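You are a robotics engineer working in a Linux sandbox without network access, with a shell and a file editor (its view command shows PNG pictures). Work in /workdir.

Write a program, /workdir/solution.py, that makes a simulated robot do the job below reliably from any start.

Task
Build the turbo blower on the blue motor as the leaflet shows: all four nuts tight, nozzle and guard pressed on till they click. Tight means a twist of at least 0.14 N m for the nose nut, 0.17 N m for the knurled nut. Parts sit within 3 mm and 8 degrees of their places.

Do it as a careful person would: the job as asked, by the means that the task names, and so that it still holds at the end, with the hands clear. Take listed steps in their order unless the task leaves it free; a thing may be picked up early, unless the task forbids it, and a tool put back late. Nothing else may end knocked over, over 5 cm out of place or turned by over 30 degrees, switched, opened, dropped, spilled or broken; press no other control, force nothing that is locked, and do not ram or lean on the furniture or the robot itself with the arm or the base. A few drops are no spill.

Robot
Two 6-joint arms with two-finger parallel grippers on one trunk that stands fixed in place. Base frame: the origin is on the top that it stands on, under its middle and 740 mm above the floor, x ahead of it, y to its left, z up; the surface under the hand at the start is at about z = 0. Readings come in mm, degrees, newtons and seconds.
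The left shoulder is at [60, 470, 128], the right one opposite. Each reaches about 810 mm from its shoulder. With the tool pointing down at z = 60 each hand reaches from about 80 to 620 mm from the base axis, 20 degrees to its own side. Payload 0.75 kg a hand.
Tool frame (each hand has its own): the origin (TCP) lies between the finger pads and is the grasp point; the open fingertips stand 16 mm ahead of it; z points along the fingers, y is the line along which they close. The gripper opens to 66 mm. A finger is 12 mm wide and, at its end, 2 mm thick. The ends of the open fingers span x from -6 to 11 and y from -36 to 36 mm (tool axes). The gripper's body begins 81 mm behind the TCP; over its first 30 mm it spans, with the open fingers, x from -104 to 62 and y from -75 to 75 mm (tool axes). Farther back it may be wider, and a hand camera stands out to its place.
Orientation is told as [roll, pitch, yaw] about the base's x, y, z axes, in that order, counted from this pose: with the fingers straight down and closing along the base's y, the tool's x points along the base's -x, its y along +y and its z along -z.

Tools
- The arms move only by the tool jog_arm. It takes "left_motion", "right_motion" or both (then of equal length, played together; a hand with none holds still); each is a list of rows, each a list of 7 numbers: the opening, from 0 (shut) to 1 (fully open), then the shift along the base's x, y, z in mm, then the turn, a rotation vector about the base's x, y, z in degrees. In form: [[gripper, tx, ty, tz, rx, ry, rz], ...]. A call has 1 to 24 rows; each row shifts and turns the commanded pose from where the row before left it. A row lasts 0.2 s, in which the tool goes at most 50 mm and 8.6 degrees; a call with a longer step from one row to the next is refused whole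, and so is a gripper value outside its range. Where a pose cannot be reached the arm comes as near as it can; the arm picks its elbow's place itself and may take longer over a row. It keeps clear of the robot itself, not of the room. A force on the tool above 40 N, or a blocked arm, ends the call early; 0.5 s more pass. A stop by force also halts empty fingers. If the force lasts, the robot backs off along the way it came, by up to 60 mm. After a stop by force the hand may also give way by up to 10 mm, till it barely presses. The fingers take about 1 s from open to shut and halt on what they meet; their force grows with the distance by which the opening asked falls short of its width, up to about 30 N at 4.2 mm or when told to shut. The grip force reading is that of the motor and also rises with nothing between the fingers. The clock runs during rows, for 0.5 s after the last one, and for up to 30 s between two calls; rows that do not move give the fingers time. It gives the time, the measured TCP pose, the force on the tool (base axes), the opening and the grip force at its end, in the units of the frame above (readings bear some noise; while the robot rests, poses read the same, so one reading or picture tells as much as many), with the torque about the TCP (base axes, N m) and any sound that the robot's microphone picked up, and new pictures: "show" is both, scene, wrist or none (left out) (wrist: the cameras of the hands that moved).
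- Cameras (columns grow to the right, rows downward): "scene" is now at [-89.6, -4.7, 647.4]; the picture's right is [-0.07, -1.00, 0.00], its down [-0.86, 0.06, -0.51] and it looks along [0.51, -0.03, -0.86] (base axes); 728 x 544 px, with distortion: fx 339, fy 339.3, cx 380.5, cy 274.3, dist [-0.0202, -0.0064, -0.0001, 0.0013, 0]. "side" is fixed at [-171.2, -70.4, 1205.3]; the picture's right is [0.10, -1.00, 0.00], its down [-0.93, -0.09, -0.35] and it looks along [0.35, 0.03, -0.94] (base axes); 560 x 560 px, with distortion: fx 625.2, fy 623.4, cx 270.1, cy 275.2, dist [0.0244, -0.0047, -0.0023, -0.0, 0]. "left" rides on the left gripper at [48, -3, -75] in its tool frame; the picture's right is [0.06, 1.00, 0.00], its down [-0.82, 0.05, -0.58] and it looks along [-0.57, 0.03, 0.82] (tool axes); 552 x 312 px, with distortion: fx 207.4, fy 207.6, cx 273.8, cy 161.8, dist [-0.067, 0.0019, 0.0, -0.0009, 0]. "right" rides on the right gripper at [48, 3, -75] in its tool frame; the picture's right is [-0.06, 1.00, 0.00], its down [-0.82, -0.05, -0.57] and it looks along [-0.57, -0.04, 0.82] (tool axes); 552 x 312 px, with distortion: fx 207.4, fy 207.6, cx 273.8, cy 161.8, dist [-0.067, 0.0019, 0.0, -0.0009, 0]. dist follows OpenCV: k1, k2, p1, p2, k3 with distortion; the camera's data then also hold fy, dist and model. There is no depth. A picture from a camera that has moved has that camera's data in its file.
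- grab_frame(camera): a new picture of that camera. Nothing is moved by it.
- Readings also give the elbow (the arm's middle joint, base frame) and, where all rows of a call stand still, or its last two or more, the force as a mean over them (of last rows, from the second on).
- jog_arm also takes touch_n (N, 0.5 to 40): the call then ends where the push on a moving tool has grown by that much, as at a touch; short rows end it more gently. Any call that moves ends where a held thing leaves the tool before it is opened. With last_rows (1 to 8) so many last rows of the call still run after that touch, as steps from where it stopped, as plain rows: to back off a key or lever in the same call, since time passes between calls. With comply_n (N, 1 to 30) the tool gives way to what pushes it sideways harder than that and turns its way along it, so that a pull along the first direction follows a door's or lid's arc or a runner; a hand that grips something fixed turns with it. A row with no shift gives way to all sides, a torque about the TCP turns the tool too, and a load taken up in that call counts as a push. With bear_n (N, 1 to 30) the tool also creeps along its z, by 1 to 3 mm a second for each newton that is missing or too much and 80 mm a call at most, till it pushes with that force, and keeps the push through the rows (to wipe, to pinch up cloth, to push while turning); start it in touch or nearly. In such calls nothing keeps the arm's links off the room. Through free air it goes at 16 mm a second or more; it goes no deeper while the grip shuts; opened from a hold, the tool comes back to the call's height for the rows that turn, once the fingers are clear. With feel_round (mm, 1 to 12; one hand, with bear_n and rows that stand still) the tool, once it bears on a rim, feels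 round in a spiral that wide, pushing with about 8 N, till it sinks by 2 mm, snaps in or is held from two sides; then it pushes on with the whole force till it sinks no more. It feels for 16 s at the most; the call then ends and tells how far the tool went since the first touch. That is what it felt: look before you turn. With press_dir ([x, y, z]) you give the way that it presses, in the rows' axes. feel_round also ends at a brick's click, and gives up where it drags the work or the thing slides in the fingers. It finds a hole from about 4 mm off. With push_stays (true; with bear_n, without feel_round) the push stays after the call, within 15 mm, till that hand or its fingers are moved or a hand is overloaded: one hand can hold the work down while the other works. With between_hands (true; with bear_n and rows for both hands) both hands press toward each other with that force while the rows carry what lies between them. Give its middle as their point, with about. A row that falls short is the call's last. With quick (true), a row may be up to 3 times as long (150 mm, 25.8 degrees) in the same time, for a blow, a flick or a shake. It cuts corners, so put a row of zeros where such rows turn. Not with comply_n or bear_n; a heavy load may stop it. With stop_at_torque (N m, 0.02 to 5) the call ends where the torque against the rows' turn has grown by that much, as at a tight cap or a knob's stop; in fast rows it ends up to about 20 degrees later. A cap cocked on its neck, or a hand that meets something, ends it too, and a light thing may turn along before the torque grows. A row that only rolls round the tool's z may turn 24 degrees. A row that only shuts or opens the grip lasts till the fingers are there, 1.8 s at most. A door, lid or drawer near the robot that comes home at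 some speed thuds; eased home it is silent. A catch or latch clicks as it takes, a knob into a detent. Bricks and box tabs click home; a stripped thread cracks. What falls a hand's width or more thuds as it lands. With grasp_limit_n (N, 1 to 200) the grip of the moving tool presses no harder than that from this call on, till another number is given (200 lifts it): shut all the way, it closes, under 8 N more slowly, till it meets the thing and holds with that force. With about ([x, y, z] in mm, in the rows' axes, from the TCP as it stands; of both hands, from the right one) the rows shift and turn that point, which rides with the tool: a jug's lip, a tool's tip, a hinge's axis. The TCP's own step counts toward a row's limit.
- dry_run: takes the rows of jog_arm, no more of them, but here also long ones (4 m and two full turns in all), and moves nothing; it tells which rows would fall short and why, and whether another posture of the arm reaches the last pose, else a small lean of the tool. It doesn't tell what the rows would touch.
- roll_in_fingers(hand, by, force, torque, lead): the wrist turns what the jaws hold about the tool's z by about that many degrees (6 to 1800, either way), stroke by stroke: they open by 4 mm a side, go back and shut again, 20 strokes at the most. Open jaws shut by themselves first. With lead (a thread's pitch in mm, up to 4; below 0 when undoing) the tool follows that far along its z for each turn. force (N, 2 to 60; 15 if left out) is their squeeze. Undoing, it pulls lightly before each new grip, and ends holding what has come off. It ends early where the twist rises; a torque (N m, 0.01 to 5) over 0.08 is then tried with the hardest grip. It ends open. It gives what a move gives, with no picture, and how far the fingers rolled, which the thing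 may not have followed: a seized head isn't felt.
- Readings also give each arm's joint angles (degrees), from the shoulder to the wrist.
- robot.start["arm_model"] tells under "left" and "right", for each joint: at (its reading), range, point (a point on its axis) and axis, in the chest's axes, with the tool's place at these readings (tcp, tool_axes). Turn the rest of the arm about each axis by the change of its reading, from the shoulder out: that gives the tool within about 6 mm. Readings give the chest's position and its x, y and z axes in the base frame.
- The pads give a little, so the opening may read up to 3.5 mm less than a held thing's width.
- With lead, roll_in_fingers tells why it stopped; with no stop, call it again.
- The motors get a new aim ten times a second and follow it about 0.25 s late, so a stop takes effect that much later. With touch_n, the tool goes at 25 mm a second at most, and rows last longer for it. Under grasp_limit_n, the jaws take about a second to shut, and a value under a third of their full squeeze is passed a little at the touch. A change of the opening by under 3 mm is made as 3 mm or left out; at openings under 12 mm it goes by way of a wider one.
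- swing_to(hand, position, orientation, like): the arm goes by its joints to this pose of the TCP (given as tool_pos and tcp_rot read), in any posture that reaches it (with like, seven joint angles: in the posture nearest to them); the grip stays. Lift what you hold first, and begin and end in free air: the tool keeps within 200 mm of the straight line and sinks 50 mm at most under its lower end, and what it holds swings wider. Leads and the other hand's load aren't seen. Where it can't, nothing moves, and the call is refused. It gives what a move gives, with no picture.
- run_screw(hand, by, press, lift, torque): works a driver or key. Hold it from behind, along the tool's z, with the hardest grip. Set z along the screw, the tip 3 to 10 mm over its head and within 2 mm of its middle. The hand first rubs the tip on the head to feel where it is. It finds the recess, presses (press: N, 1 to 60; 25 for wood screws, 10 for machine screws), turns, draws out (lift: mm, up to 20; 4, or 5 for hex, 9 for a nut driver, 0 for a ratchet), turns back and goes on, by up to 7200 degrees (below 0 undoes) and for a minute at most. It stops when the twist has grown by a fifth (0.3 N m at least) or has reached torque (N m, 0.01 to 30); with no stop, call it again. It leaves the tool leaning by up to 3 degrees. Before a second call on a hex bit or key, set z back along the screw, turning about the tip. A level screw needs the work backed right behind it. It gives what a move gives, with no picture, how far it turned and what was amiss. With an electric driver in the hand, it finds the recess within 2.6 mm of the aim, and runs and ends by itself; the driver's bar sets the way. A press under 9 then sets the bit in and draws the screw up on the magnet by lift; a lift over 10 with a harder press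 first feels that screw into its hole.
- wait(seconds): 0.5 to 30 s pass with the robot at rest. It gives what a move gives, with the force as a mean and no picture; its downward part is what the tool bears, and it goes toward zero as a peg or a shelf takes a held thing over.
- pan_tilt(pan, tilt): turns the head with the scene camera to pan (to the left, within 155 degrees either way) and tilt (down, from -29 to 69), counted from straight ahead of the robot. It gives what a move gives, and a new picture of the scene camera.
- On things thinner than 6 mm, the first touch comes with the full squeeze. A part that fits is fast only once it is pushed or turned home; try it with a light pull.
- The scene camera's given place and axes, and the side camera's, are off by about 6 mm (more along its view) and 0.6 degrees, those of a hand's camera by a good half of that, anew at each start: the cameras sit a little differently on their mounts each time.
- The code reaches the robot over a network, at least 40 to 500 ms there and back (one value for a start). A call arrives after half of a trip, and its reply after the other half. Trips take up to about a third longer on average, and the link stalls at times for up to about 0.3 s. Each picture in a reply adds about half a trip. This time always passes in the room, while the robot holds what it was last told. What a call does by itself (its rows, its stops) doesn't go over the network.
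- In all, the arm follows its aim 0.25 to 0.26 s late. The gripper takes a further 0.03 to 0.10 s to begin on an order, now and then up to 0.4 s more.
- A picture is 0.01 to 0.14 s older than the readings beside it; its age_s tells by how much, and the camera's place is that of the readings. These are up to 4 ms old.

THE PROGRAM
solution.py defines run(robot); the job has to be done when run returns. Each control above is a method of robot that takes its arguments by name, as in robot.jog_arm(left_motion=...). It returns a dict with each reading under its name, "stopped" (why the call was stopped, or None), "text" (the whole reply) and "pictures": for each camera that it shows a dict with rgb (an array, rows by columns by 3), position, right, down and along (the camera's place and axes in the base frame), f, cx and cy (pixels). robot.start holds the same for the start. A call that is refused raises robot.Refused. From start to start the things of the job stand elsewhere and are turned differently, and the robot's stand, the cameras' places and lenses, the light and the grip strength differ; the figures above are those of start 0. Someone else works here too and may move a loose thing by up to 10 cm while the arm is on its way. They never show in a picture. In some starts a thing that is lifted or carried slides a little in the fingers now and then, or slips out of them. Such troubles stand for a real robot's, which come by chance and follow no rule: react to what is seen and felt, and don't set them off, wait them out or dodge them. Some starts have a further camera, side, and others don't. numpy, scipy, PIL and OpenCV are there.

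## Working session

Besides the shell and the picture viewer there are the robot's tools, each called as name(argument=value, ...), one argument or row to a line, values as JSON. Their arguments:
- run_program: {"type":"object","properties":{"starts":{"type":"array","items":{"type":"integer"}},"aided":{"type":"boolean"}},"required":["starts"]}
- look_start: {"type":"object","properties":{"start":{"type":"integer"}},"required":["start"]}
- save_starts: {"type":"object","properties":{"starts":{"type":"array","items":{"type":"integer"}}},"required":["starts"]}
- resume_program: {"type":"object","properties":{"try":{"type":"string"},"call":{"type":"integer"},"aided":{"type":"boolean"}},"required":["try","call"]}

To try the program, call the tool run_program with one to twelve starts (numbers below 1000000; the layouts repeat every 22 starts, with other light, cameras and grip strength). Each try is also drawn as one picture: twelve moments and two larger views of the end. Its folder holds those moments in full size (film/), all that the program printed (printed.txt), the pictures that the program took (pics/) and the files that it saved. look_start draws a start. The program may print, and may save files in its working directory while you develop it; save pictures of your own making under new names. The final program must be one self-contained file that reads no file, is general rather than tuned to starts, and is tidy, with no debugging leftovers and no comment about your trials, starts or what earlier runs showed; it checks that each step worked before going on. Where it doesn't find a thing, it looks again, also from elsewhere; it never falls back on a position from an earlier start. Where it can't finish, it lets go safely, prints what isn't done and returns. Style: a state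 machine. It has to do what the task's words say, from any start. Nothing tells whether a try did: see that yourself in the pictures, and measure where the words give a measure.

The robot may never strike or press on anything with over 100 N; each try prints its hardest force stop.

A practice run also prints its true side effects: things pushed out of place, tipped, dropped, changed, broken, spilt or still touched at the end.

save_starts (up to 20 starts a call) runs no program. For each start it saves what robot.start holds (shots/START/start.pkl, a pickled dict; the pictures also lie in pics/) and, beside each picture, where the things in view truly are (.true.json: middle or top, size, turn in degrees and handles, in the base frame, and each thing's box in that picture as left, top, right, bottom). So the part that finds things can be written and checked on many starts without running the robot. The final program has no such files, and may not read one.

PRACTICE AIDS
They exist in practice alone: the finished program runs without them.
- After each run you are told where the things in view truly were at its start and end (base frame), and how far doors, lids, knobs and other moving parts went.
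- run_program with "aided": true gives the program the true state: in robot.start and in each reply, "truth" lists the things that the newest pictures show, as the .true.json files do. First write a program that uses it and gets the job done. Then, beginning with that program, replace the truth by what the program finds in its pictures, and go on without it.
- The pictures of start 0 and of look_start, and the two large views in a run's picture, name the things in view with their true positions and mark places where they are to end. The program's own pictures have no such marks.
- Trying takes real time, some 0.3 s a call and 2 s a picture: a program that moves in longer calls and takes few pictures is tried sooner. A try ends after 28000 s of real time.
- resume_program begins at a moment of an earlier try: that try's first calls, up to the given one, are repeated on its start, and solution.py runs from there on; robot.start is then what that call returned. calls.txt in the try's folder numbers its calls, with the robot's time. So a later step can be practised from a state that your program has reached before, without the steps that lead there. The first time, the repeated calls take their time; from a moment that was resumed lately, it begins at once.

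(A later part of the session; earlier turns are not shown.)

run_program(
  starts=[112,113,114,115,116,117,118,119,120,121,122,123],
)

```text
start 112: the program ran to its end; ended at 1745 s after 680 calls; force stops 1, the hardest at 40 N; side effects: none; picture: runs/058_start112/film.png
truly, at the start (base frame, mm): foil bearing middle [191.0, 250.0, 11.0], turned -141.0 degrees; thrust collar middle [277.0, 487.0, 8.0], turned 101.0 degrees; small impeller middle [-37.0, 239.0, 23.0], turned 121.0 degrees; spacer sleeve middle [467.0, 222.0, 8.0], turned 94.0 degrees; diffuser vane middle [269.0, 175.0, 12.0], turned -146.0 degrees; diffuser vane middle [398.0, 163.0, 12.0], turned -48.0 degrees; diffuser vane middle [391.0, 346.0, 12.0], turned 109.0 degrees; diffuser vane middle [241.0, 341.0, 12.0], turned -61.0 degrees; diffuser vane middle [462.0, 464.0, 12.0], turned -180.0 degrees; diffuser vane middle [92.0, 44.0, 12.0], turned -143.0 degrees; diffuser vane middle [348.0, 170.0, 12.0], turned 146.0 degrees; scroll casing middle [386.0, -131.0, 35.0], turned 79.0 degrees; nose nut middle [338.0, -301.0, 10.0], turned 150.0 degrees; knurled nut middle [158.0, -306.0, 9.0], turned 104.0 degrees; knurled nut middle [144.0, -127.0, 9.0], turned -35.0 degrees; knurled nut middle [202.0, -113.0, 9.0], turned 161.0 degrees
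truly, at the end (base frame, mm): foil bearing middle [270.0, 50.0, 59.0], turned -143.0 degrees; thrust collar middle [270.0, 50.0, 78.0], turned -5.0 degrees; small impeller middle [270.0, 50.0, 108.0], turned -16.0 degrees; spacer sleeve middle [270.0, 50.0, 138.0], turned 45.0 degrees; diffuser vane middle [270.0, -2.0, 88.0], turned -30.0 degrees; diffuser vane middle [248.0, 97.0, 88.0], turned 176.0 degrees; diffuser vane middle [321.0, 62.0, 88.0], turned 73.0 degrees; diffuser vane middle [293.0, 97.0, 88.0], turned 125.0 degrees; diffuser vane middle [311.0, 18.0, 88.0], turned 22.0 degrees; scroll casing middle [266.0, 42.0, 119.0], turned -90.0 degrees; nose nut middle [270.0, 50.0, 158.0], turned 22.0 degrees; knurled nut middle [209.0, 101.0, 131.0], turned -129.0 degrees; knurled nut middle [291.0, -27.0, 131.0], turned 79.0 degrees; knurled nut middle [336.0, 96.0, 131.0], turned 91.0 degrees; inlet nozzle middle [270.0, 51.0, 163.0], turned -137.0 degrees; inlet guard middle [270.0, 51.0, 185.0], turned -176.0 degrees
All parts are fitted: nose nut 0.41 N m, knurled nut 0.41 N m, knurled nut 0.47 N m, knurled nut 0.42 N m, nozzle clicked, guard clicked.

start 113: the program ran to its end; ended at 1950 s after 831 calls; force stops 0; side effects: none; picture: runs/058_start113/film.png
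truly, at the start (base frame, mm): foil bearing middle [188.0, 126.0, 11.0], turned 126.0 degrees; thrust collar middle [169.0, 212.0, 8.0], turned 92.0 degrees; small impeller middle [360.0, 534.0, 23.0], turned 176.0 degrees; spacer sleeve middle [170.0, 327.0, 8.0], turned 165.0 degrees; diffuser vane middle [208.0, 285.0, 12.0], turned 66.0 degrees; diffuser vane middle [310.0, 276.0, 12.0], turned 116.0 degrees; diffuser vane middle [347.0, 229.0, 12.0], turned -140.0 degrees; diffuser vane middle [393.0, 170.0, 12.0], turned -2.0 degrees; diffuser vane middle [446.0, 341.0, 12.0], turned 87.0 degrees; diffuser vane middle [298.0, 443.0, 12.0], turned 29.0 degrees; diffuser vane middle [318.0, 160.0, 12.0], turned 55.0 degrees; scroll casing middle [446.0, -204.0, 35.0], turned -172.0 degrees; nose nut middle [146.0, 3.0, 10.0], turned -176.0 degrees; knurled nut middle [300.0, -153.0, 9.0], turned -33.0 degrees; knurled nut middle [64.0, -148.0, 9.0], turned 1.0 degrees; knurled nut middle [180.0, -179.0, 9.0], turned 163.0 degrees
truly, at the end (base frame, mm): foil bearing middle [320.0, 50.0, 59.0], turned 121.0 degrees; thrust collar middle [320.0, 50.0, 78.0], turned 172.0 degrees; small impeller middle [320.0, 50.0, 108.0], turned -98.0 degrees; spacer sleeve middle [320.0, 50.0, 138.0], turned -123.0 degrees; diffuser vane middle [361.0, 17.0, 88.0], turned 21.0 degrees; diffuser vane middle [371.0, 61.0, 88.0], turned 73.0 degrees; diffuser vane middle [269.0, 62.0, 88.0], turned -133.0 degrees; diffuser vane middle [342.0, 97.0, 88.0], turned 125.0 degrees; diffuser vane middle [298.0, 97.0, 88.0], turned 176.0 degrees; diffuser vane middle [279.0, 18.0, 88.0], turned -81.0 degrees; diffuser vane middle [320.0, -2.0, 88.0], turned -30.0 degrees; scroll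 casing middle [316.0, 42.0, 119.0], turned -90.0 degrees; nose nut middle [320.0, 50.0, 158.0], turned -98.0 degrees; knurled nut middle [259.0, 101.0, 131.0], turned 154.0 degrees; knurled nut middle [386.0, 96.0, 131.0], turned -46.0 degrees; knurled nut middle [341.0, -27.0, 131.0], turned 37.0 degrees
All parts are fitted: nose nut 0.31 N m, knurled nut 0.33 N m, knurled nut 0.36 N m, knurled nut 0.35 N m, nozzle clicked, guard clicked.

start 114: the program ran to its end; ended at 1986 s after 753 calls; force stops 0; side effects: none; picture: runs/058_start114/film.png
truly, at the start (base frame, mm): foil bearing middle [84.0, 69.0, 11.0], turned -32.0 degrees; thrust collar middle [319.0, 236.0, 8.0], turned 124.0 degrees; small impeller middle [265.0, 326.0, 23.0], turned -25.0 degrees; spacer sleeve middle [451.0, 230.0, 8.0], turned -16.0 degrees; diffuser vane middle [297.0, 117.0, 12.0], turned 75.0 degrees; diffuser vane middle [491.0, 319.0, 12.0], turned 113.0 degrees; diffuser vane middle [173.0, 36.0, 12.0], turned 155.0 degrees; diffuser vane middle [260.0, 413.0, 12.0], turned 148.0 degrees; diffuser vane middle [264.0, 201.0, 12.0], turned 70.0 degrees; diffuser vane middle [456.0, 138.0, 12.0], turned -124.0 degrees; diffuser vane middle [444.0, -16.0, 12.0], turned -165.0 degrees; scroll casing middle [464.0, -203.0, 35.0], turned -122.0 degrees; nose nut middle [213.0, 92.0, 10.0], turned 52.0 degrees; knurled nut middle [225.0, -140.0, 9.0], turned 145.0 degrees; knurled nut middle [399.0, -378.0, 9.0], turned -33.0 degrees; knurled nut middle [332.0, -389.0, 9.0], turned 159.0 degrees
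truly, at the end (base frame, mm): foil bearing middle [320.0, 0.0, 59.0], turned 115.0 degrees; thrust collar middle [320.0, 0.0, 78.0], turned 57.0 degrees; small impeller middle [320.0, 0.0, 108.0], turned -86.0 degrees; diffuser vane middle [361.0, -32.0, 88.0], turned 21.0 degrees; diffuser vane middle [279.0, -32.0, 88.0], turned -82.0 degrees; diffuser vane middle [371.0, 12.0, 88.0], turned 73.0 degrees; diffuser vane middle [343.0, 47.0, 88.0], turned 125.0 degrees; diffuser vane middle [297.0, 47.0, 88.0], turned 176.0 degrees; diffuser vane middle [320.0, -52.0, 88.0], turned -29.0 degrees; scroll casing middle [316.0, -8.0, 119.0], turned -90.0 degrees; nose nut middle [320.0, 0.0, 158.0], turned -65.0 degrees; knurled nut middle [259.0, 52.0, 131.0], turned -132.0 degrees; knurled nut middle [341.0, -77.0, 131.0], turned 81.0 degrees; knurled nut middle [386.0, 46.0, 131.0], turned 118.0 degrees; inlet nozzle middle [320.0, 1.0, 163.0], turned 14.0 degrees; inlet guard middle [320.0, 1.0, 185.0], turned -106.0 degrees
All parts are fitted: nose nut 0.28 N m, knurled nut 0.38 N m, knurled nut 0.32 N m, knurled nut 0.40 N m, nozzle clicked, guard clicked.

start 115: the program ran to its end; ended at 1696 s after 752 calls; force stops 1, the hardest at 40 N; side effects: none; picture: runs/058_start115/film.png
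truly, at the start (base frame, mm): foil bearing middle [220.0, 409.0, 11.0], turned 39.0 degrees; thrust collar middle [121.0, 98.0, 8.0], turned 173.0 degrees; small impeller middle [209.0, 188.0, 23.0], turned 108.0 degrees; spacer sleeve middle [445.0, 306.0, 8.0], turned 74.0 degrees; diffuser vane middle [226.0, 106.0, 12.0], turned -55.0 degrees; diffuser vane middle [283.0, 470.0, 12.0], turned 79.0 degrees; diffuser vane middle [386.0, 430.0, 3.0], turned -124.0 degrees; diffuser vane middle [434.0, 139.0, 12.0], turned 76.0 degrees; diffuser vane middle [446.0, 185.0, 12.0], turned -86.0 degrees; diffuser vane middle [420.0, -6.0, 12.0], turned 89.0 degrees; diffuser vane middle [429.0, -75.0, 12.0], turned -170.0 degrees; scroll casing middle [427.0, -431.0, 35.0], turned -86.0 degrees; nose nut middle [187.0, -415.0, 10.0], turned 59.0 degrees; knurled nut middle [222.0, 54.0, 9.0], turned 152.0 degrees; knurled nut middle [162.0, -240.0, 9.0], turned 98.0 degrees; knurled nut middle [467.0, -16.0, 9.0], turned 15.0 degrees
truly, at the end (base frame, mm): foil bearing middle [320.0, 0.0, 59.0], turned 131.0 degrees; thrust collar middle [320.0, 0.0, 78.0], turned 86.0 degrees; small impeller middle [320.0, -1.0, 108.0], turned -15.0 degrees; spacer sleeve middle [320.0, 0.0, 138.0], turned -49.0 degrees; diffuser vane middle [320.0, -52.0, 88.0], turned -30.0 degrees; diffuser vane middle [279.0, -33.0, 88.0], turned -81.0 degrees; diffuser vane middle [371.0, 12.0, 88.0], turned 73.0 degrees; diffuser vane middle [269.0, 11.0, 88.0], turned -133.0 degrees; diffuser vane middle [298.0, 47.0, 88.0], turned 176.0 degrees; diffuser vane middle [343.0, 47.0, 88.0], turned 124.0 degrees; diffuser vane middle [361.0, -32.0, 88.0], turned 22.0 degrees; scroll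 casing middle [317.0, -8.0, 119.0], turned -90.0 degrees; nose nut middle [320.0, 0.0, 158.0], turned 29.0 degrees; knurled nut middle [386.0, 46.0, 131.0], turned 50.0 degrees; knurled nut middle [341.0, -77.0, 131.0], turned -148.0 degrees; knurled nut middle [259.0, 51.0, 131.0], turned 83.0 degrees
All parts are fitted: nose nut 0.31 N m, knurled nut 0.36 N m, knurled nut 0.33 N m, knurled nut 0.39 N m, nozzle clicked, guard clicked.

start 116: the program ran to its end; ended at 1779 s after 746 calls; force stops 0; side effects: none; picture: runs/058_start116/film.png
truly, at the start (base frame, mm): foil bearing middle [249.0, 278.0, 11.0], turned -38.0 degrees; thrust collar middle [246.0, 107.0, 8.0], turned -90.0 degrees; small impeller middle [161.0, 341.0, 23.0], turned -61.0 degrees; spacer sleeve middle [409.0, -108.0, 8.0], turned -15.0 degrees; diffuser vane middle [419.0, 276.0, 12.0], turned -154.0 degrees; diffuser vane middle [276.0, 6.0, 12.0], turned 127.0 degrees; diffuser vane middle [182.0, 32.0, 12.0], turned -132.0 degrees; diffuser vane middle [90.0, 136.0, 12.0], turned -22.0 degrees; diffuser vane middle [391.0, -67.0, 12.0], turned -103.0 degrees; diffuser vane middle [413.0, 125.0, 12.0], turned 155.0 degrees; diffuser vane middle [135.0, -91.0, 12.0], turned 99.0 degrees; scroll casing middle [447.0, -355.0, 35.0], turned 87.0 degrees; nose nut middle [93.0, -205.0, 10.0], turned 94.0 degrees; knurled nut middle [324.0, -328.0, 9.0], turned 18.0 degrees; knurled nut middle [269.0, -241.0, 9.0], turned 119.0 degrees; knurled nut middle [266.0, -437.0, 9.0], turned 128.0 degrees
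truly, at the end (base frame, mm): foil bearing middle [270.0, -100.0, 59.0], turned -37.0 degrees; thrust collar middle [270.0, -100.0, 78.0], turned -18.0 degrees; small impeller middle [270.0, -100.0, 108.0], turned -141.0 degrees; spacer sleeve middle [270.0, -100.0, 138.0], turned 98.0 degrees; diffuser vane middle [229.0, -132.0, 88.0], turned -82.0 degrees; diffuser vane middle [270.0, -152.0, 88.0], turned -30.0 degrees; diffuser vane middle [321.0, -88.0, 88.0], turned 73.0 degrees; diffuser vane middle [247.0, -53.0, 88.0], turned 176.0 degrees; diffuser vane middle [220.0, -88.0, 88.0], turned -133.0 degrees; diffuser vane middle [311.0, -132.0, 88.0], turned 21.0 degrees; scroll casing middle [266.0, -109.0, 119.0], turned -90.0 degrees; nose nut middle [270.0, -100.0, 158.0], turned -160.0 degrees; knurled nut middle [209.0, -48.0, 131.0], turned -4.0 degrees; knurled nut middle [291.0, -177.0, 131.0], turned -36.0 degrees; knurled nut middle [336.0, -54.0, 131.0], turned 33.0 degrees; inlet nozzle middle [270.0, -101.0, 163.0], turned 113.0 degrees
All parts are fitted: nose nut 0.29 N m, knurled nut 0.35 N m, knurled nut 0.33 N m, knurled nut 0.33 N m, nozzle clicked, guard clicked.

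start 117: the program ran to its end; ended at 1882 s after 773 calls; force stops 0; side effects: none; picture: runs/058_start117/film.png
truly, at the start (base frame, mm): foil bearing middle [261.0, 557.0, 11.0], turned -8.0 degrees; thrust collar middle [20.0, 152.0, 8.0], turned -140.0 degrees; small impeller middle [264.0, 276.0, 23.0], turned -68.0 degrees; spacer sleeve middle [519.0, 107.0, 8.0], turned 37.0 degrees; diffuser vane middle [483.0, 131.0, 12.0], turned -109.0 degrees; diffuser vane middle [372.0, 198.0, 12.0], turned -26.0 degrees; diffuser vane middle [213.0, 389.0, 12.0], turned -131.0 degrees; diffuser vane middle [111.0, 158.0, 12.0], turned 166.0 degrees; diffuser vane middle [201.0, 185.0, 12.0], turned 162.0 degrees; diffuser vane middle [453.0, 305.0, 12.0], turned -131.0 degrees; diffuser vane middle [330.0, -68.0, 12.0], turned 12.0 degrees; scroll casing middle [467.0, -124.0, 35.0], turned -163.0 degrees; nose nut middle [461.0, 66.0, 10.0], turned -45.0 degrees; knurled nut middle [46.0, -79.0, 9.0], turned 115.0 degrees; knurled nut middle [218.0, 133.0, 9.0], turned 111.0 degrees; knurled nut middle [175.0, 78.0, 9.0], turned -134.0 degrees
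truly, at the end (base frame, mm): foil bearing middle [320.0, 100.0, 59.0], turned -10.0 degrees; thrust collar middle [320.0, 100.0, 78.0], turned -124.0 degrees; small impeller middle [320.0, 100.0, 108.0], turned -27.0 degrees; spacer sleeve middle [320.0, 100.0, 138.0], turned -89.0 degrees; diffuser vane middle [371.0, 111.0, 88.0], turned 73.0 degrees; diffuser vane middle [320.0, 48.0, 88.0], turned -30.0 degrees; diffuser vane middle [280.0, 68.0, 88.0], turned -81.0 degrees; diffuser vane middle [297.0, 147.0, 88.0], turned 176.0 degrees; diffuser vane middle [361.0, 67.0, 88.0], turned 22.0 degrees; diffuser vane middle [269.0, 111.0, 88.0], turned -133.0 degrees; scroll casing middle [316.0, 92.0, 119.0], turned -90.0 degrees; nose nut middle [320.0, 100.0, 158.0], turned -125.0 degrees; knurled nut middle [259.0, 151.0, 131.0], turned 149.0 degrees; knurled nut middle [341.0, 23.0, 131.0], turned 52.0 degrees; knurled nut middle [386.0, 146.0, 131.0], turned -111.0 degrees; inlet nozzle middle [320.0, 101.0, 163.0], turned -10.0 degrees
All parts are fitted: nose nut 0.28 N m, knurled nut 0.42 N m, knurled nut 0.47 N m, knurled nut 0.35 N m, nozzle clicked, guard clicked.

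start 118: the program ran to its end; ended at 1500 s after 669 calls; force stops 0; side effects: none; picture: runs/058_start118/film.png
truly, at the start (base frame, mm): foil bearing middle [431.0, 38.0, 11.0], turned 135.0 degrees; thrust collar middle [271.0, 111.0, 8.0], turned -2.0 degrees; small impeller middle [40.0, 129.0, 23.0], turned 35.0 degrees; spacer sleeve middle [387.0, -200.0, 8.0], turned 27.0 degrees; diffuser vane middle [170.0, 287.0, 12.0], turned -157.0 degrees; diffuser vane middle [394.0, 449.0, 12.0], turned 24.0 degrees; diffuser vane middle [79.0, 257.0, 12.0], turned 28.0 degrees; diffuser vane middle [421.0, 355.0, 14.0], turned -13.0 degrees; diffuser vane middle [473.0, 381.0, 12.0], turned 179.0 degrees; diffuser vane middle [527.0, -104.0, 12.0], turned 19.0 degrees; diffuser vane middle [192.0, -94.0, 12.0], turned -1.0 degrees; scroll casing middle [577.0, -232.0, 35.0], turned -76.0 degrees; nose nut middle [340.0, -234.0, 10.0], turned 19.0 degrees; knurled nut middle [263.0, -263.0, 9.0], turned -150.0 degrees; knurled nut middle [186.0, -191.0, 9.0], turned -72.0 degrees; knurled nut middle [355.0, -387.0, 9.0], turned -96.0 degrees
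truly, at the end (base frame, mm): foil bearing middle [320.0, -50.0, 59.0], turned 166.0 degrees; thrust collar middle [320.0, -50.0, 78.0], turned 70.0 degrees; small impeller middle [320.0, -50.0, 108.0], turned -100.0 degrees; spacer sleeve middle [320.0, -50.0, 138.0], turned 128.0 degrees; diffuser vane middle [343.0, -3.0, 88.0], turned 124.0 degrees; diffuser vane middle [297.0, -3.0, 88.0], turned 176.0 degrees; diffuser vane middle [371.0, -38.0, 88.0], turned 73.0 degrees; diffuser vane middle [270.0, -38.0, 88.0], turned -132.0 degrees; diffuser vane middle [320.0, -102.0, 88.0], turned -30.0 degrees; diffuser vane middle [360.0, -82.0, 88.0], turned 21.0 degrees; diffuser vane middle [280.0, -83.0, 88.0], turned -82.0 degrees; scroll casing middle [316.0, -58.0, 119.0], turned -90.0 degrees; nose nut middle [320.0, -50.0, 158.0], turned 89.0 degrees; knurled nut middle [341.0, -127.0, 131.0], turned -67.0 degrees; knurled nut middle [386.0, -4.0, 131.0], turned -94.0 degrees; knurled nut middle [259.0, 2.0, 131.0], turned -177.0 degrees
All parts are fitted: nose nut 0.34 N m, knurled nut 0.37 N m, knurled nut 0.32 N m, knurled nut 0.36 N m, nozzle clicked, guard clicked.

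start 119: the program ran to its end; ended at 1868 s after 789 calls; force stops 0; side effects: none; picture: runs/058_start119/film.png
truly, at the start (base frame, mm): foil bearing middle [213.0, 319.0, 11.0], turned 113.0 degrees; thrust collar middle [113.0, 261.0, 8.0], turned 132.0 degrees; small impeller middle [281.0, 455.0, 23.0], turned -149.0 degrees; spacer sleeve middle [37.0, 272.0, 8.0], turned -107.0 degrees; diffuser vane middle [296.0, 244.0, 12.0], turned -175.0 degrees; diffuser vane middle [471.0, 121.0, 12.0], turned -73.0 degrees; diffuser vane middle [289.0, 287.0, 12.0], turned 128.0 degrees; diffuser vane middle [420.0, 501.0, 12.0], turned -143.0 degrees; diffuser vane middle [278.0, 179.0, 12.0], turned -80.0 degrees; diffuser vane middle [466.0, 294.0, 12.0], turned 158.0 degrees; diffuser vane middle [418.0, 18.0, 12.0], turned 122.0 degrees; scroll casing middle [528.0, -199.0, 35.0], turned 151.0 degrees; nose nut middle [214.0, 115.0, 10.0], turned 157.0 degrees; knurled nut middle [380.0, -225.0, 9.0], turned 178.0 degrees; knurled nut middle [274.0, -330.0, 9.0], turned -141.0 degrees; knurled nut middle [219.0, -6.0, 9.0], turned -87.0 degrees
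truly, at the end (base frame, mm): foil bearing middle [320.0, 50.0, 59.0], turned 112.0 degrees; thrust collar middle [320.0, 50.0, 78.0], turned -161.0 degrees; small impeller middle [320.0, 50.0, 108.0], turned -91.0 degrees; diffuser vane middle [270.0, 62.0, 88.0], turned -133.0 degrees; diffuser vane middle [280.0, 17.0, 88.0], turned -81.0 degrees; diffuser vane middle [297.0, 97.0, 88.0], turned 176.0 degrees; diffuser vane middle [371.0, 62.0, 88.0], turned 73.0 degrees; diffuser vane middle [320.0, -2.0, 88.0], turned -30.0 degrees; diffuser vane middle [361.0, 17.0, 88.0], turned 22.0 degrees; diffuser vane middle [342.0, 97.0, 88.0], turned 124.0 degrees; scroll casing middle [316.0, 42.0, 119.0], turned -90.0 degrees; nose nut middle [320.0, 50.0, 158.0], turned -154.0 degrees; knurled nut middle [341.0, -27.0, 131.0], turned -75.0 degrees; knurled nut middle [386.0, 96.0, 131.0], turned 29.0 degrees; knurled nut middle [259.0, 101.0, 131.0], turned -154.0 degrees; inlet nozzle middle [320.0, 51.0, 163.0], turned -32.0 degrees
All parts are fitted: nose nut 0.29 N m, knurled nut 0.38 N m, knurled nut 0.35 N m, knurled nut 0.35 N m, nozzle clicked, guard clicked.

start 120: the program ran to its end; ended at 1692 s after 741 calls; force stops 0; side effects: none; picture: runs/058_start120/film.png
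truly, at the start (base frame, mm): foil bearing middle [239.0, -199.0, 11.0], turned -22.0 degrees; thrust collar middle [243.0, 82.0, 8.0], turned -71.0 degrees; small impeller middle [116.0, 287.0, 23.0], turned 38.0 degrees; spacer sleeve middle [135.0, -121.0, 8.0], turned -172.0 degrees; diffuser vane middle [277.0, 149.0, 12.0], turned 122.0 degrees; diffuser vane middle [181.0, 44.0, 12.0], turned -164.0 degrees; diffuser vane middle [431.0, -85.0, 12.0], turned -80.0 degrees; diffuser vane middle [464.0, 145.0, 12.0], turned -100.0 degrees; diffuser vane middle [311.0, -3.0, 12.0], turned 0.0 degrees; diffuser vane middle [197.0, -53.0, 12.0], turned -101.0 degrees; diffuser vane middle [518.0, -124.0, 12.0], turned -46.0 degrees; scroll casing middle [556.0, -290.0, 35.0], turned 55.0 degrees; nose nut middle [308.0, -235.0, 10.0], turned 144.0 degrees; knurled nut middle [326.0, -440.0, 9.0], turned 27.0 degrees; knurled nut middle [179.0, -195.0, 9.0], turned -22.0 degrees; knurled nut middle [413.0, -500.0, 9.0], turned 57.0 degrees
truly, at the end (base frame, mm): foil bearing middle [320.0, -100.0, 59.0], turned -21.0 degrees; thrust collar middle [320.0, -100.0, 78.0], turned 167.0 degrees; small impeller middle [320.0, -100.0, 108.0], turned 95.0 degrees; spacer sleeve middle [320.0, -100.0, 138.0], turned -101.0 degrees; diffuser vane middle [371.0, -88.0, 88.0], turned 73.0 degrees; diffuser vane middle [298.0, -53.0, 88.0], turned 177.0 degrees; diffuser vane middle [342.0, -53.0, 88.0], turned 124.0 degrees; diffuser vane middle [269.0, -88.0, 88.0], turned -133.0 degrees; diffuser vane middle [361.0, -132.0, 88.0], turned 22.0 degrees; diffuser vane middle [280.0, -132.0, 88.0], turned -81.0 degrees; scroll casing middle [316.0, -108.0, 119.0],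 turned -90.0 degrees; nose nut middle [320.0, -100.0, 158.0], turned -114.0 degrees; knurled nut middle [341.0, -177.0, 131.0], turned 126.0 degrees; knurled nut middle [386.0, -54.0, 131.0], turned 56.0 degrees; knurled nut middle [259.0, -49.0, 131.0], turned -177.0 degrees; inlet nozzle middle [320.0, -99.0, 163.0], turned -108.0 degrees
All parts are fitted: nose nut 0.28 N m, knurled nut 0.43 N m, knurled nut 0.42 N m, knurled nut 0.40 N m, nozzle clicked, guard clicked.

start 121: the program ran to its end; ended at 1887 s after 775 calls; force stops 0; side effects: none; picture: runs/058_start121/film.png
truly, at the start (base frame, mm): foil bearing middle [250.0, 452.0, 11.0], turned 117.0 degrees; thrust collar middle [98.0, 285.0, 8.0], turned 51.0 degrees; small impeller middle [253.0, 317.0, 23.0], turned -93.0 degrees; spacer sleeve middle [139.0, 19.0, 8.0], turned 136.0 degrees; diffuser vane middle [427.0, 436.0, 12.0], turned -136.0 degrees; diffuser vane middle [278.0, 199.0, 12.0], turned -138.0 degrees; diffuser vane middle [481.0, 490.0, 12.0], turned -94.0 degrees; diffuser vane middle [531.0, 422.0, 12.0], turned -148.0 degrees; diffuser vane middle [146.0, 281.0, 12.0], turned -87.0 degrees; diffuser vane middle [462.0, 67.0, 12.0], turned -14.0 degrees; diffuser vane middle [392.0, 157.0, 12.0], turned -38.0 degrees; scroll casing middle [284.0, -225.0, 35.0], turned -104.0 degrees; nose nut middle [205.0, -370.0, 10.0], turned 51.0 degrees; knurled nut middle [110.0, -260.0, 9.0], turned -23.0 degrees; knurled nut middle [195.0, -78.0, 9.0], turned -133.0 degrees; knurled nut middle [395.0, -91.0, 9.0], turned -109.0 degrees
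truly, at the end (base frame, mm): foil bearing middle [320.0, 50.0, 59.0], turned 117.0 degrees; thrust collar middle [320.0, 50.0, 78.0], turned -132.0 degrees; small impeller middle [320.0, 50.0, 108.0], turned -7.0 degrees; spacer sleeve middle [320.0, 50.0, 138.0], turned 58.0 degrees; diffuser vane middle [360.0, 18.0, 88.0], turned 21.0 degrees; diffuser vane middle [371.0, 62.0, 88.0], turned 73.0 degrees; diffuser vane middle [280.0, 18.0, 88.0], turned -81.0 degrees; diffuser vane middle [342.0, 97.0, 88.0], turned 125.0 degrees; diffuser vane middle [298.0, 97.0, 88.0], turned 176.0 degrees; diffuser vane middle [320.0, -2.0, 88.0], turned -30.0 degrees; diffuser vane middle [269.0, 62.0, 88.0], turned -133.0 degrees; scroll casing middle [317.0, 42.0, 119.0], turned -90.0 degrees; nose nut middle [320.0, 50.0, 158.0], turned 51.0 degrees; knurled nut middle [259.0, 101.0, 131.0], turned -79.0 degrees; knurled nut middle [386.0, 96.0, 131.0], turned -112.0 degrees; knurled nut middle [341.0, -27.0, 131.0], turned -11.0 degrees
All parts are fitted: nose nut 0.31 N m, knurled nut 0.36 N m, knurled nut 0.44 N m, knurled nut 0.44 N m, nozzle clicked, guard clicked.

start 122: the program ran to its end; ended at 1976 s after 725 calls; force stops 0; side effects: none; picture: runs/058_start122/film.png
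truly, at the start (base frame, mm): foil bearing middle [248.0, 153.0, 11.0], turned -88.0 degrees; thrust collar middle [445.0, 67.0, 8.0], turned 86.0 degrees; small impeller middle [279.0, 339.0, 23.0], turned 178.0 degrees; spacer sleeve middle [346.0, -141.0, 8.0], turned -12.0 degrees; diffuser vane middle [417.0, 123.0, 12.0], turned -147.0 degrees; diffuser vane middle [208.0, 202.0, 12.0], turned -10.0 degrees; diffuser vane middle [184.0, 64.0, 12.0], turned -165.0 degrees; diffuser vane middle [175.0, 156.0, 12.0], turned -164.0 degrees; diffuser vane middle [58.0, 257.0, 12.0], turned -130.0 degrees; diffuser vane middle [424.0, 448.0, 12.0], turned -169.0 degrees; diffuser vane middle [314.0, 149.0, 12.0], turned -11.0 degrees; scroll casing middle [504.0, -164.0, 35.0], turned 148.0 degrees; nose nut middle [169.0, -252.0, 10.0], turned 74.0 degrees; knurled nut middle [257.0, -346.0, 9.0], turned -23.0 degrees; knurled nut middle [186.0, -105.0, 9.0], turned 30.0 degrees; knurled nut middle [34.0, -330.0, 9.0], turned 86.0 degrees
truly, at the end (base frame, mm): foil bearing middle [320.0, 0.0, 59.0], turned -149.0 degrees; thrust collar middle [320.0, 0.0, 78.0], turned -170.0 degrees; small impeller middle [320.0, 0.0, 108.0], turned 107.0 degrees; spacer sleeve middle [320.0, 0.0, 138.0], turned -88.0 degrees; diffuser vane middle [297.0, 47.0, 88.0], turned 175.0 degrees; diffuser vane middle [279.0, -32.0, 88.0], turned -82.0 degrees; diffuser vane middle [361.0, -32.0, 88.0], turned 22.0 degrees; diffuser vane middle [371.0, 12.0, 88.0], turned 73.0 degrees; diffuser vane middle [320.0, -52.0, 88.0], turned -30.0 degrees; diffuser vane middle [270.0, 12.0, 88.0], turned -133.0 degrees; scroll casing middle [315.0, -8.0, 119.0], turned -90.0 degrees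; nose nut middle [320.0, 0.0, 158.0], turned 15.0 degrees; knurled nut middle [341.0, -77.0, 131.0], turned 107.0 degrees; knurled nut middle [259.0, 51.0, 131.0], turned 92.0 degrees; knurled nut middle [386.0, 46.0, 131.0], turned 95.0 degrees; inlet nozzle middle [320.0, 1.0, 163.0], turned 69.0 degrees
All parts are fitted: nose nut 0.27 N m, knurled nut 0.37 N m, knurled nut 0.39 N m, knurled nut 0.34 N m, nozzle clicked, guard clicked.

start 123: the program ran to its end; ended at 2108 s after 855 calls; force stops 3, the hardest at 40 N; side effects: none; picture: runs/058_start123/film.png
truly, at the start (base frame, mm): foil bearing middle [238.0, 196.0, 11.0], turned 54.0 degrees; thrust collar middle [449.0, 396.0, 8.0], turned 69.0 degrees; small impeller middle [286.0, 430.0, 23.0], turned -91.0 degrees; spacer sleeve middle [181.0, -18.0, 8.0], turned -155.0 degrees; diffuser vane middle [339.0, 171.0, 12.0], turned 41.0 degrees; diffuser vane middle [187.0, 314.0, 12.0], turned -30.0 degrees; diffuser vane middle [185.0, 30.0, 12.0], turned 14.0 degrees; diffuser vane middle [266.0, 154.0, 12.0], turned 169.0 degrees; diffuser vane middle [271.0, 310.0, 12.0], turned 3.0 degrees; diffuser vane middle [286.0, 242.0, 12.0], turned 81.0 degrees; diffuser vane middle [312.0, -148.0, 12.0], turned -13.0 degrees; scroll casing middle [312.0, -303.0, 35.0], turned -117.0 degrees; nose nut middle [107.0, 103.0, 10.0], turned -159.0 degrees; knurled nut middle [430.0, -75.0, 9.0], turned 120.0 degrees; knurled nut middle [190.0, -93.0, 9.0], turned 171.0 degrees; knurled nut middle [104.0, -350.0, 9.0], turned 112.0 degrees
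truly, at the end (base frame, mm): foil bearing middle [320.0, 0.0, 59.0], turned -7.0 degrees; thrust collar middle [320.0, 0.0, 78.0], turned 3.0 degrees; small impeller middle [320.0, 0.0, 108.0], turned 137.0 degrees; spacer sleeve middle [320.0, 0.0, 138.0], turned 57.0 degrees; diffuser vane middle [343.0, 46.0, 88.0], turned 124.0 degrees; diffuser vane middle [361.0, -32.0, 88.0], turned 21.0 degrees; diffuser vane middle [297.0, 47.0, 88.0], turned 176.0 degrees; diffuser vane middle [320.0, -52.0, 88.0], turned -31.0 degrees; diffuser vane middle [279.0, -33.0, 88.0], turned -81.0 degrees; diffuser vane middle [371.0, 12.0, 88.0], turned 73.0 degrees; scroll casing middle [316.0, -8.0, 119.0], turned -90.0 degrees; nose nut middle [320.0, 0.0, 158.0], turned -74.0 degrees; knurled nut middle [341.0, -77.0, 131.0], turned -96.0 degrees; knurled nut middle [259.0, 51.0, 131.0], turned 139.0 degrees; knurled nut middle [386.0, 46.0, 131.0], turned 135.0 degrees; inlet nozzle middle [320.0, 1.0, 163.0], turned -8.0 degrees
All parts are fitted: nose nut 0.35 N m, knurled nut 0.42 N m, knurled nut 0.35 N m, knurled nut 0.35 N m, nozzle clicked, guard clicked.
```

```bash
cd /workdir && ls runs/058_start113 runs/058_start113/film && ls runs/058_start113/pics | tail -8
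```

```text
runs/058_start113:
calls.txt
film
film.png
pics
printed.txt
solution.py

runs/058_start113/film:
00_0s.png
01_81s.png
02_174s.png
03_313s.png
04_545s.png
05_682s.png
06_846s.png
07_1152s.png
08_1481s.png
09_1554s.png
10_1756s.png
11_1950s.png
868_left.json
868_left.png
869_left.json
869_left.png
873_left.json
873_left.png
880_left.json
880_left.png
```

View /workdir/runs/058_start113/film.png

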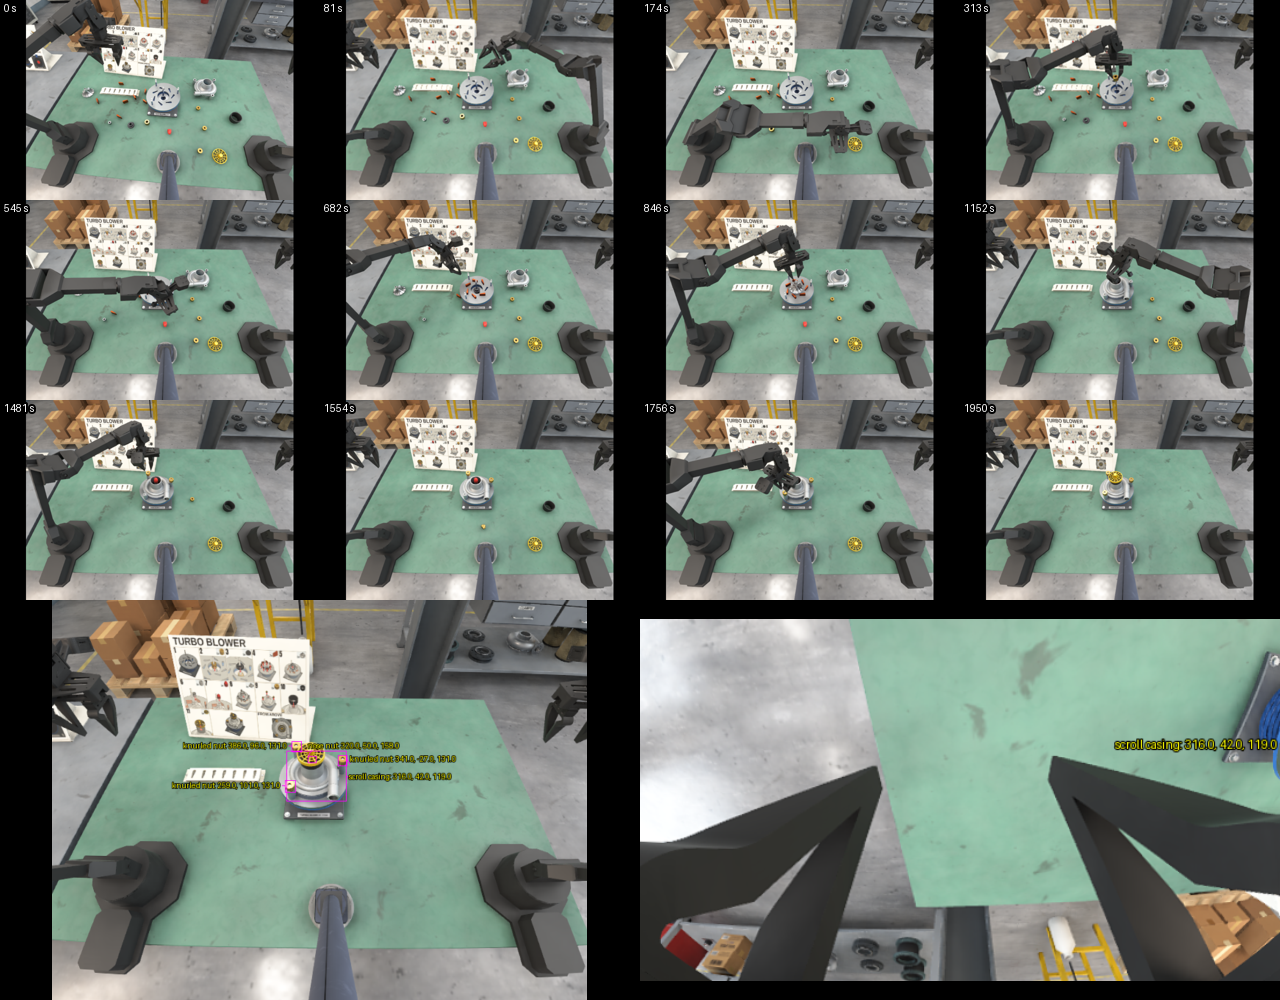

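```bash
cd /workdir && cat > ends.py <<'EOF'
import sys,glob,cv2,numpy as np,os
run=sys.argv[1]; A=[];B=[]
for d in sorted(glob.glob('runs/%s_start*'%run)):
    a=cv2.imread(sorted(glob.glob(d+'/film/*.png'))[-1]); a=cv2.resize(a,(420,315),interpolation=cv2.INTER_AREA)
    p=sorted((f for f in glob.glob(d+'/pics/*.png') if 'left' in f or 'right' in f),key=lambda f:int(os.path.basename(f).split('_')[0]))[-1]
    b=cv2.resize(cv2.imread(p),(460,260),interpolation=cv2.INTER_AREA)
    for im in(a,b): cv2.putText(im,d.split('start')[1],(4,20),0,.7,(0,0,255),2)
    A.append(a);B.append(b)
g=lambda L,n:np.vstack([np.hstack(L[i:i+n]) for i in range(0,len(L),n)])
cv2.imwrite('v/ends_bench.png',g(A,4)); cv2.imwrite('v/ends_close.png',g(B,3))
EOF
python ends.py 058
```

```text
(no output)
```

View /workdir/v/ends_bench.png

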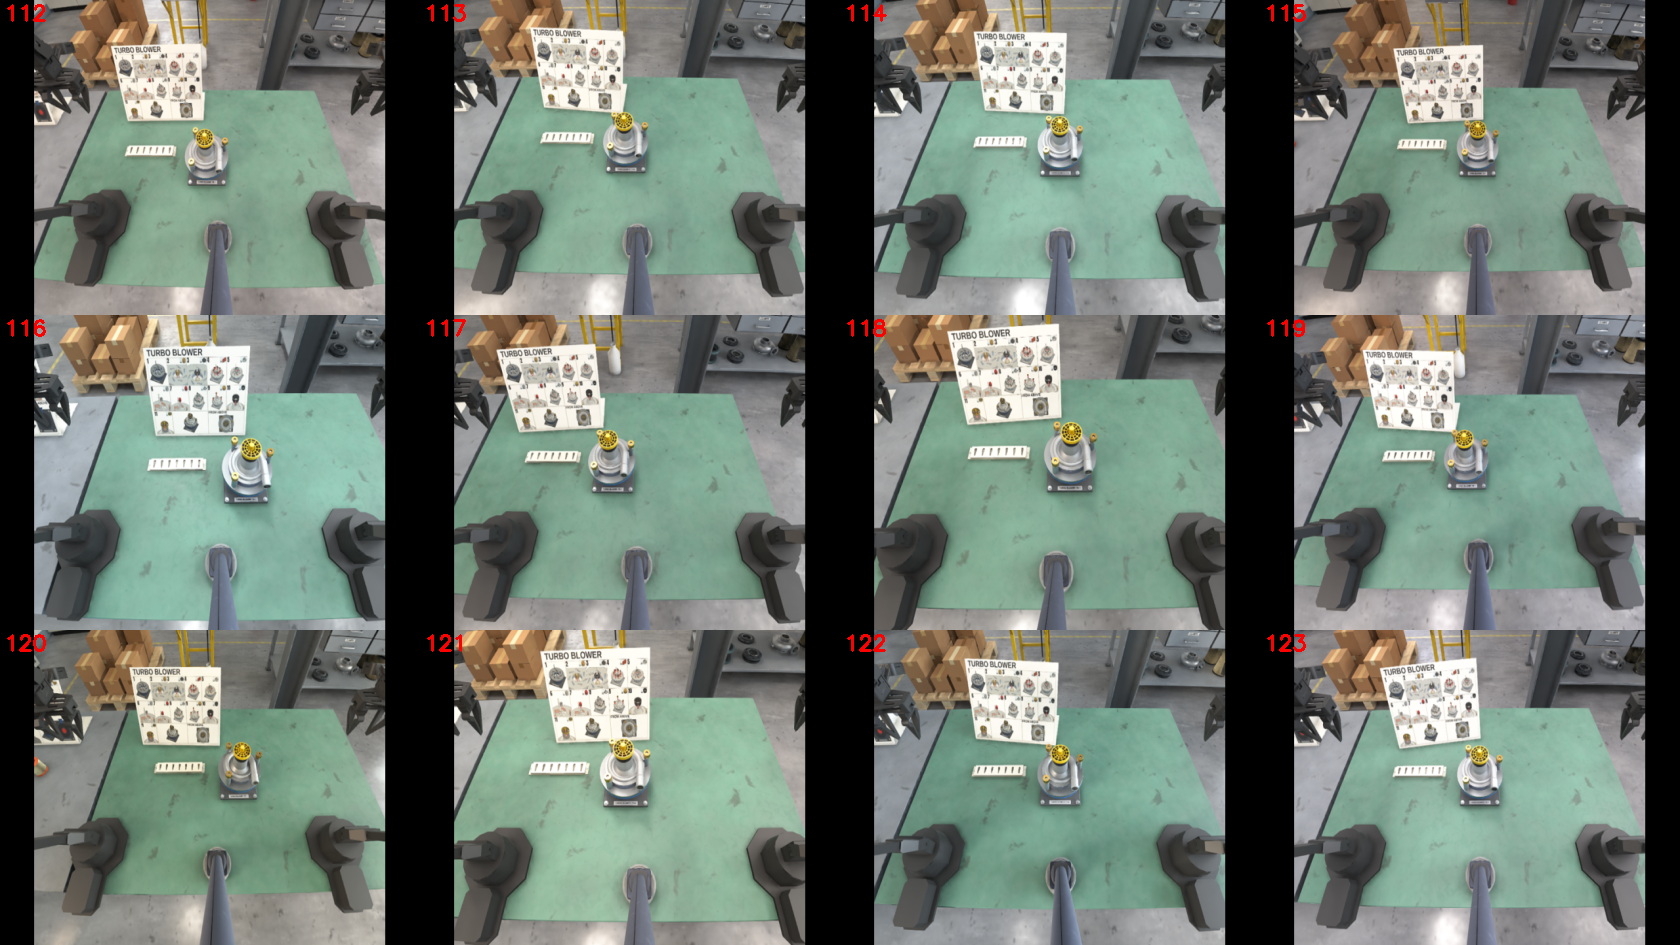

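View /workdir/v/ends_close.png

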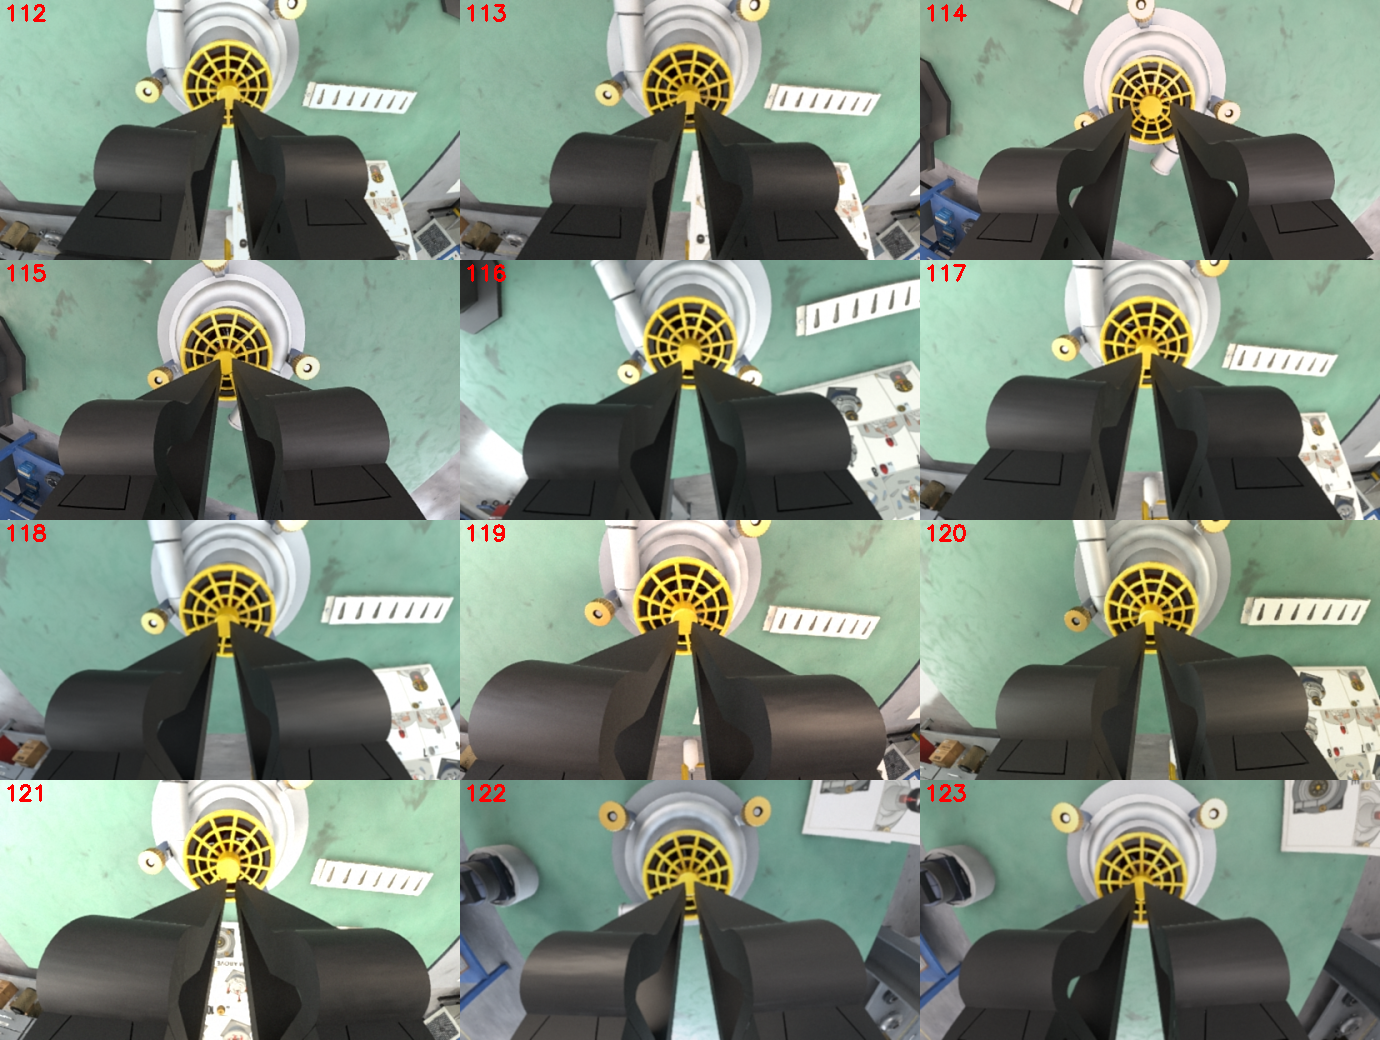

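```bash
cd /workdir && for d in runs/058_start*; do echo "$d swing_to at: $(grep swing_to $d/calls.txt | awk '{printf "%s(%ds) ",$1,$2}')"; done; cmp solution.py runs/058_start112/solution.py && echo same; grep -nE "open\(|pickle|truth|import |print\(|start [0-9]|trial|debug|TODO|earlier" solution.py; awk 'length>130{print FILENAME": "FNR": "length}' solution.py; sed -n 1,32p solution.py; grep -n "fix_aim()" src/*.py
```

```text
runs/058_start112 swing_to at: 1(0s) 3(5s) 264(669s) 327(837s) 361(939s) 441(1144s) 507(1313s) 587(1508s) 623(1607s) 668(1720s) 
runs/058_start113 swing_to at: 1(0s) 3(4s) 39(157s) 60(222s) 72(253s) 448(1071s) 483(1147s) 499(1184s) 530(1276s) 607(1455s) 651(1543s) 721(1726s) 777(1837s) 820(1927s) 
runs/058_start114 swing_to at: 1(1s) 3(5s) 51(219s) 72(268s) 401(1068s) 437(1179s) 538(1423s) 613(1615s) 657(1716s) 695(1837s) 731(1920s) 748(1971s) 
runs/058_start115 swing_to at: 1(0s) 3(4s) 65(201s) 327(802s) 405(978s) 503(1181s) 549(1255s) 588(1369s) 675(1555s) 714(1621s) 739(1671s) 
runs/058_start116 swing_to at: 1(0s) 3(5s) 406(992s) 466(1149s) 549(1358s) 612(1507s) 680(1660s) 
runs/058_start117 swing_to at: 1(0s) 3(4s) 74(233s) 359(869s) 390(969s) 492(1217s) 559(1376s) 584(1418s) 639(1568s) 672(1673s) 
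runs/058_start118 swing_to at: 1(0s) 3(4s) 314(725s) 342(793s) 375(892s) 423(982s) 465(1081s) 532(1226s) 560(1276s) 598(1381s) 633(1436s) 
runs/058_start119 swing_to at: 1(0s) 3(4s) 44(165s) 88(270s) 102(299s) 423(1028s) 479(1140s) 516(1249s) 599(1440s) 685(1639s) 777(1845s) 
runs/058_start120 swing_to at: 1(0s) 3(3s) 445(1043s) 530(1243s) 599(1398s) 633(1456s) 669(1567s) 
runs/058_start121 swing_to at: 1(0s) 3(4s) 408(1019s) 493(1240s) 529(1310s) 566(1419s) 655(1630s) 711(1746s) 
runs/058_start122 swing_to at: 1(0s) 3(6s) 271(769s) 292(843s) 329(936s) 369(1052s) 412(1160s) 468(1312s) 553(1542s) 606(1658s) 643(1777s) 662(1817s) 708(1934s) 
runs/058_start123 swing_to at: 1(0s) 3(5s) 236(580s) 363(864s) 384(918s) 398(951s) 476(1153s) 524(1254s) 574(1399s) 652(1582s) 694(1711s) 742(1822s) 773(1929s) 820(2011s) 843(2075s) 
same
8:import collections
9:import contextlib
10:import copy
11:import enum
12:import itertools
14:import cv2
15:import numpy as np
16:from scipy.spatial.transform import Rotation
1983:            print("All parts are fitted: %s." % ", ".join(self.report))
2425:        print("Not finished (%s). Not fitted: %s." % (self.trouble, ", ".join("%d %s" % (n, name) for name, n in left.items())))
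solution.py: 545: 131
solution.py: 1381: 131
solution.py: 1679: 131
"""Build the turbo blower on the blue motor.

The leaflet's order: foil bearing, thrust collar, seven vanes, impeller, sleeve, nose nut, casing, three knurled nuts,
nozzle, guard. The arms' errors are first measured on the motor's slotted plate. Then each part is found, looked at from
close by, taken, looked at in the fingers, fitted, tightened or pressed home, and looked at in its seat. The state machine
that does so is the class Builder at the end.
"""
import collections
import contextlib
import copy
import enum
import itertools

import cv2
import numpy as np
from scipy.spatial.transform import Rotation


# ---------------------------------------------------------------- geometry (mm and degrees)

UP = np.array([0.0, 0.0, 1.0])
DOWN = np.diag([-1.0, 1.0, -1.0])  # the tool's axes with the fingers straight down


def turn(vector):
    return cv2.Rodrigues(np.radians(np.asarray(vector, float)))[0]


def turn_vector(rotation):
    return np.degrees(Rotation.from_matrix(rotation[:3, :3]).as_rotvec())


src/e_arm.py:271:            self.fix_aim()
src/m_build.py:66:            arm.fix_aim()
src/m_build.py:127:            arm.fix_aim()
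src/m_build.py:478:                arm.fix_aim()
src/m_build.py:579:        arm.fix_aim()
```

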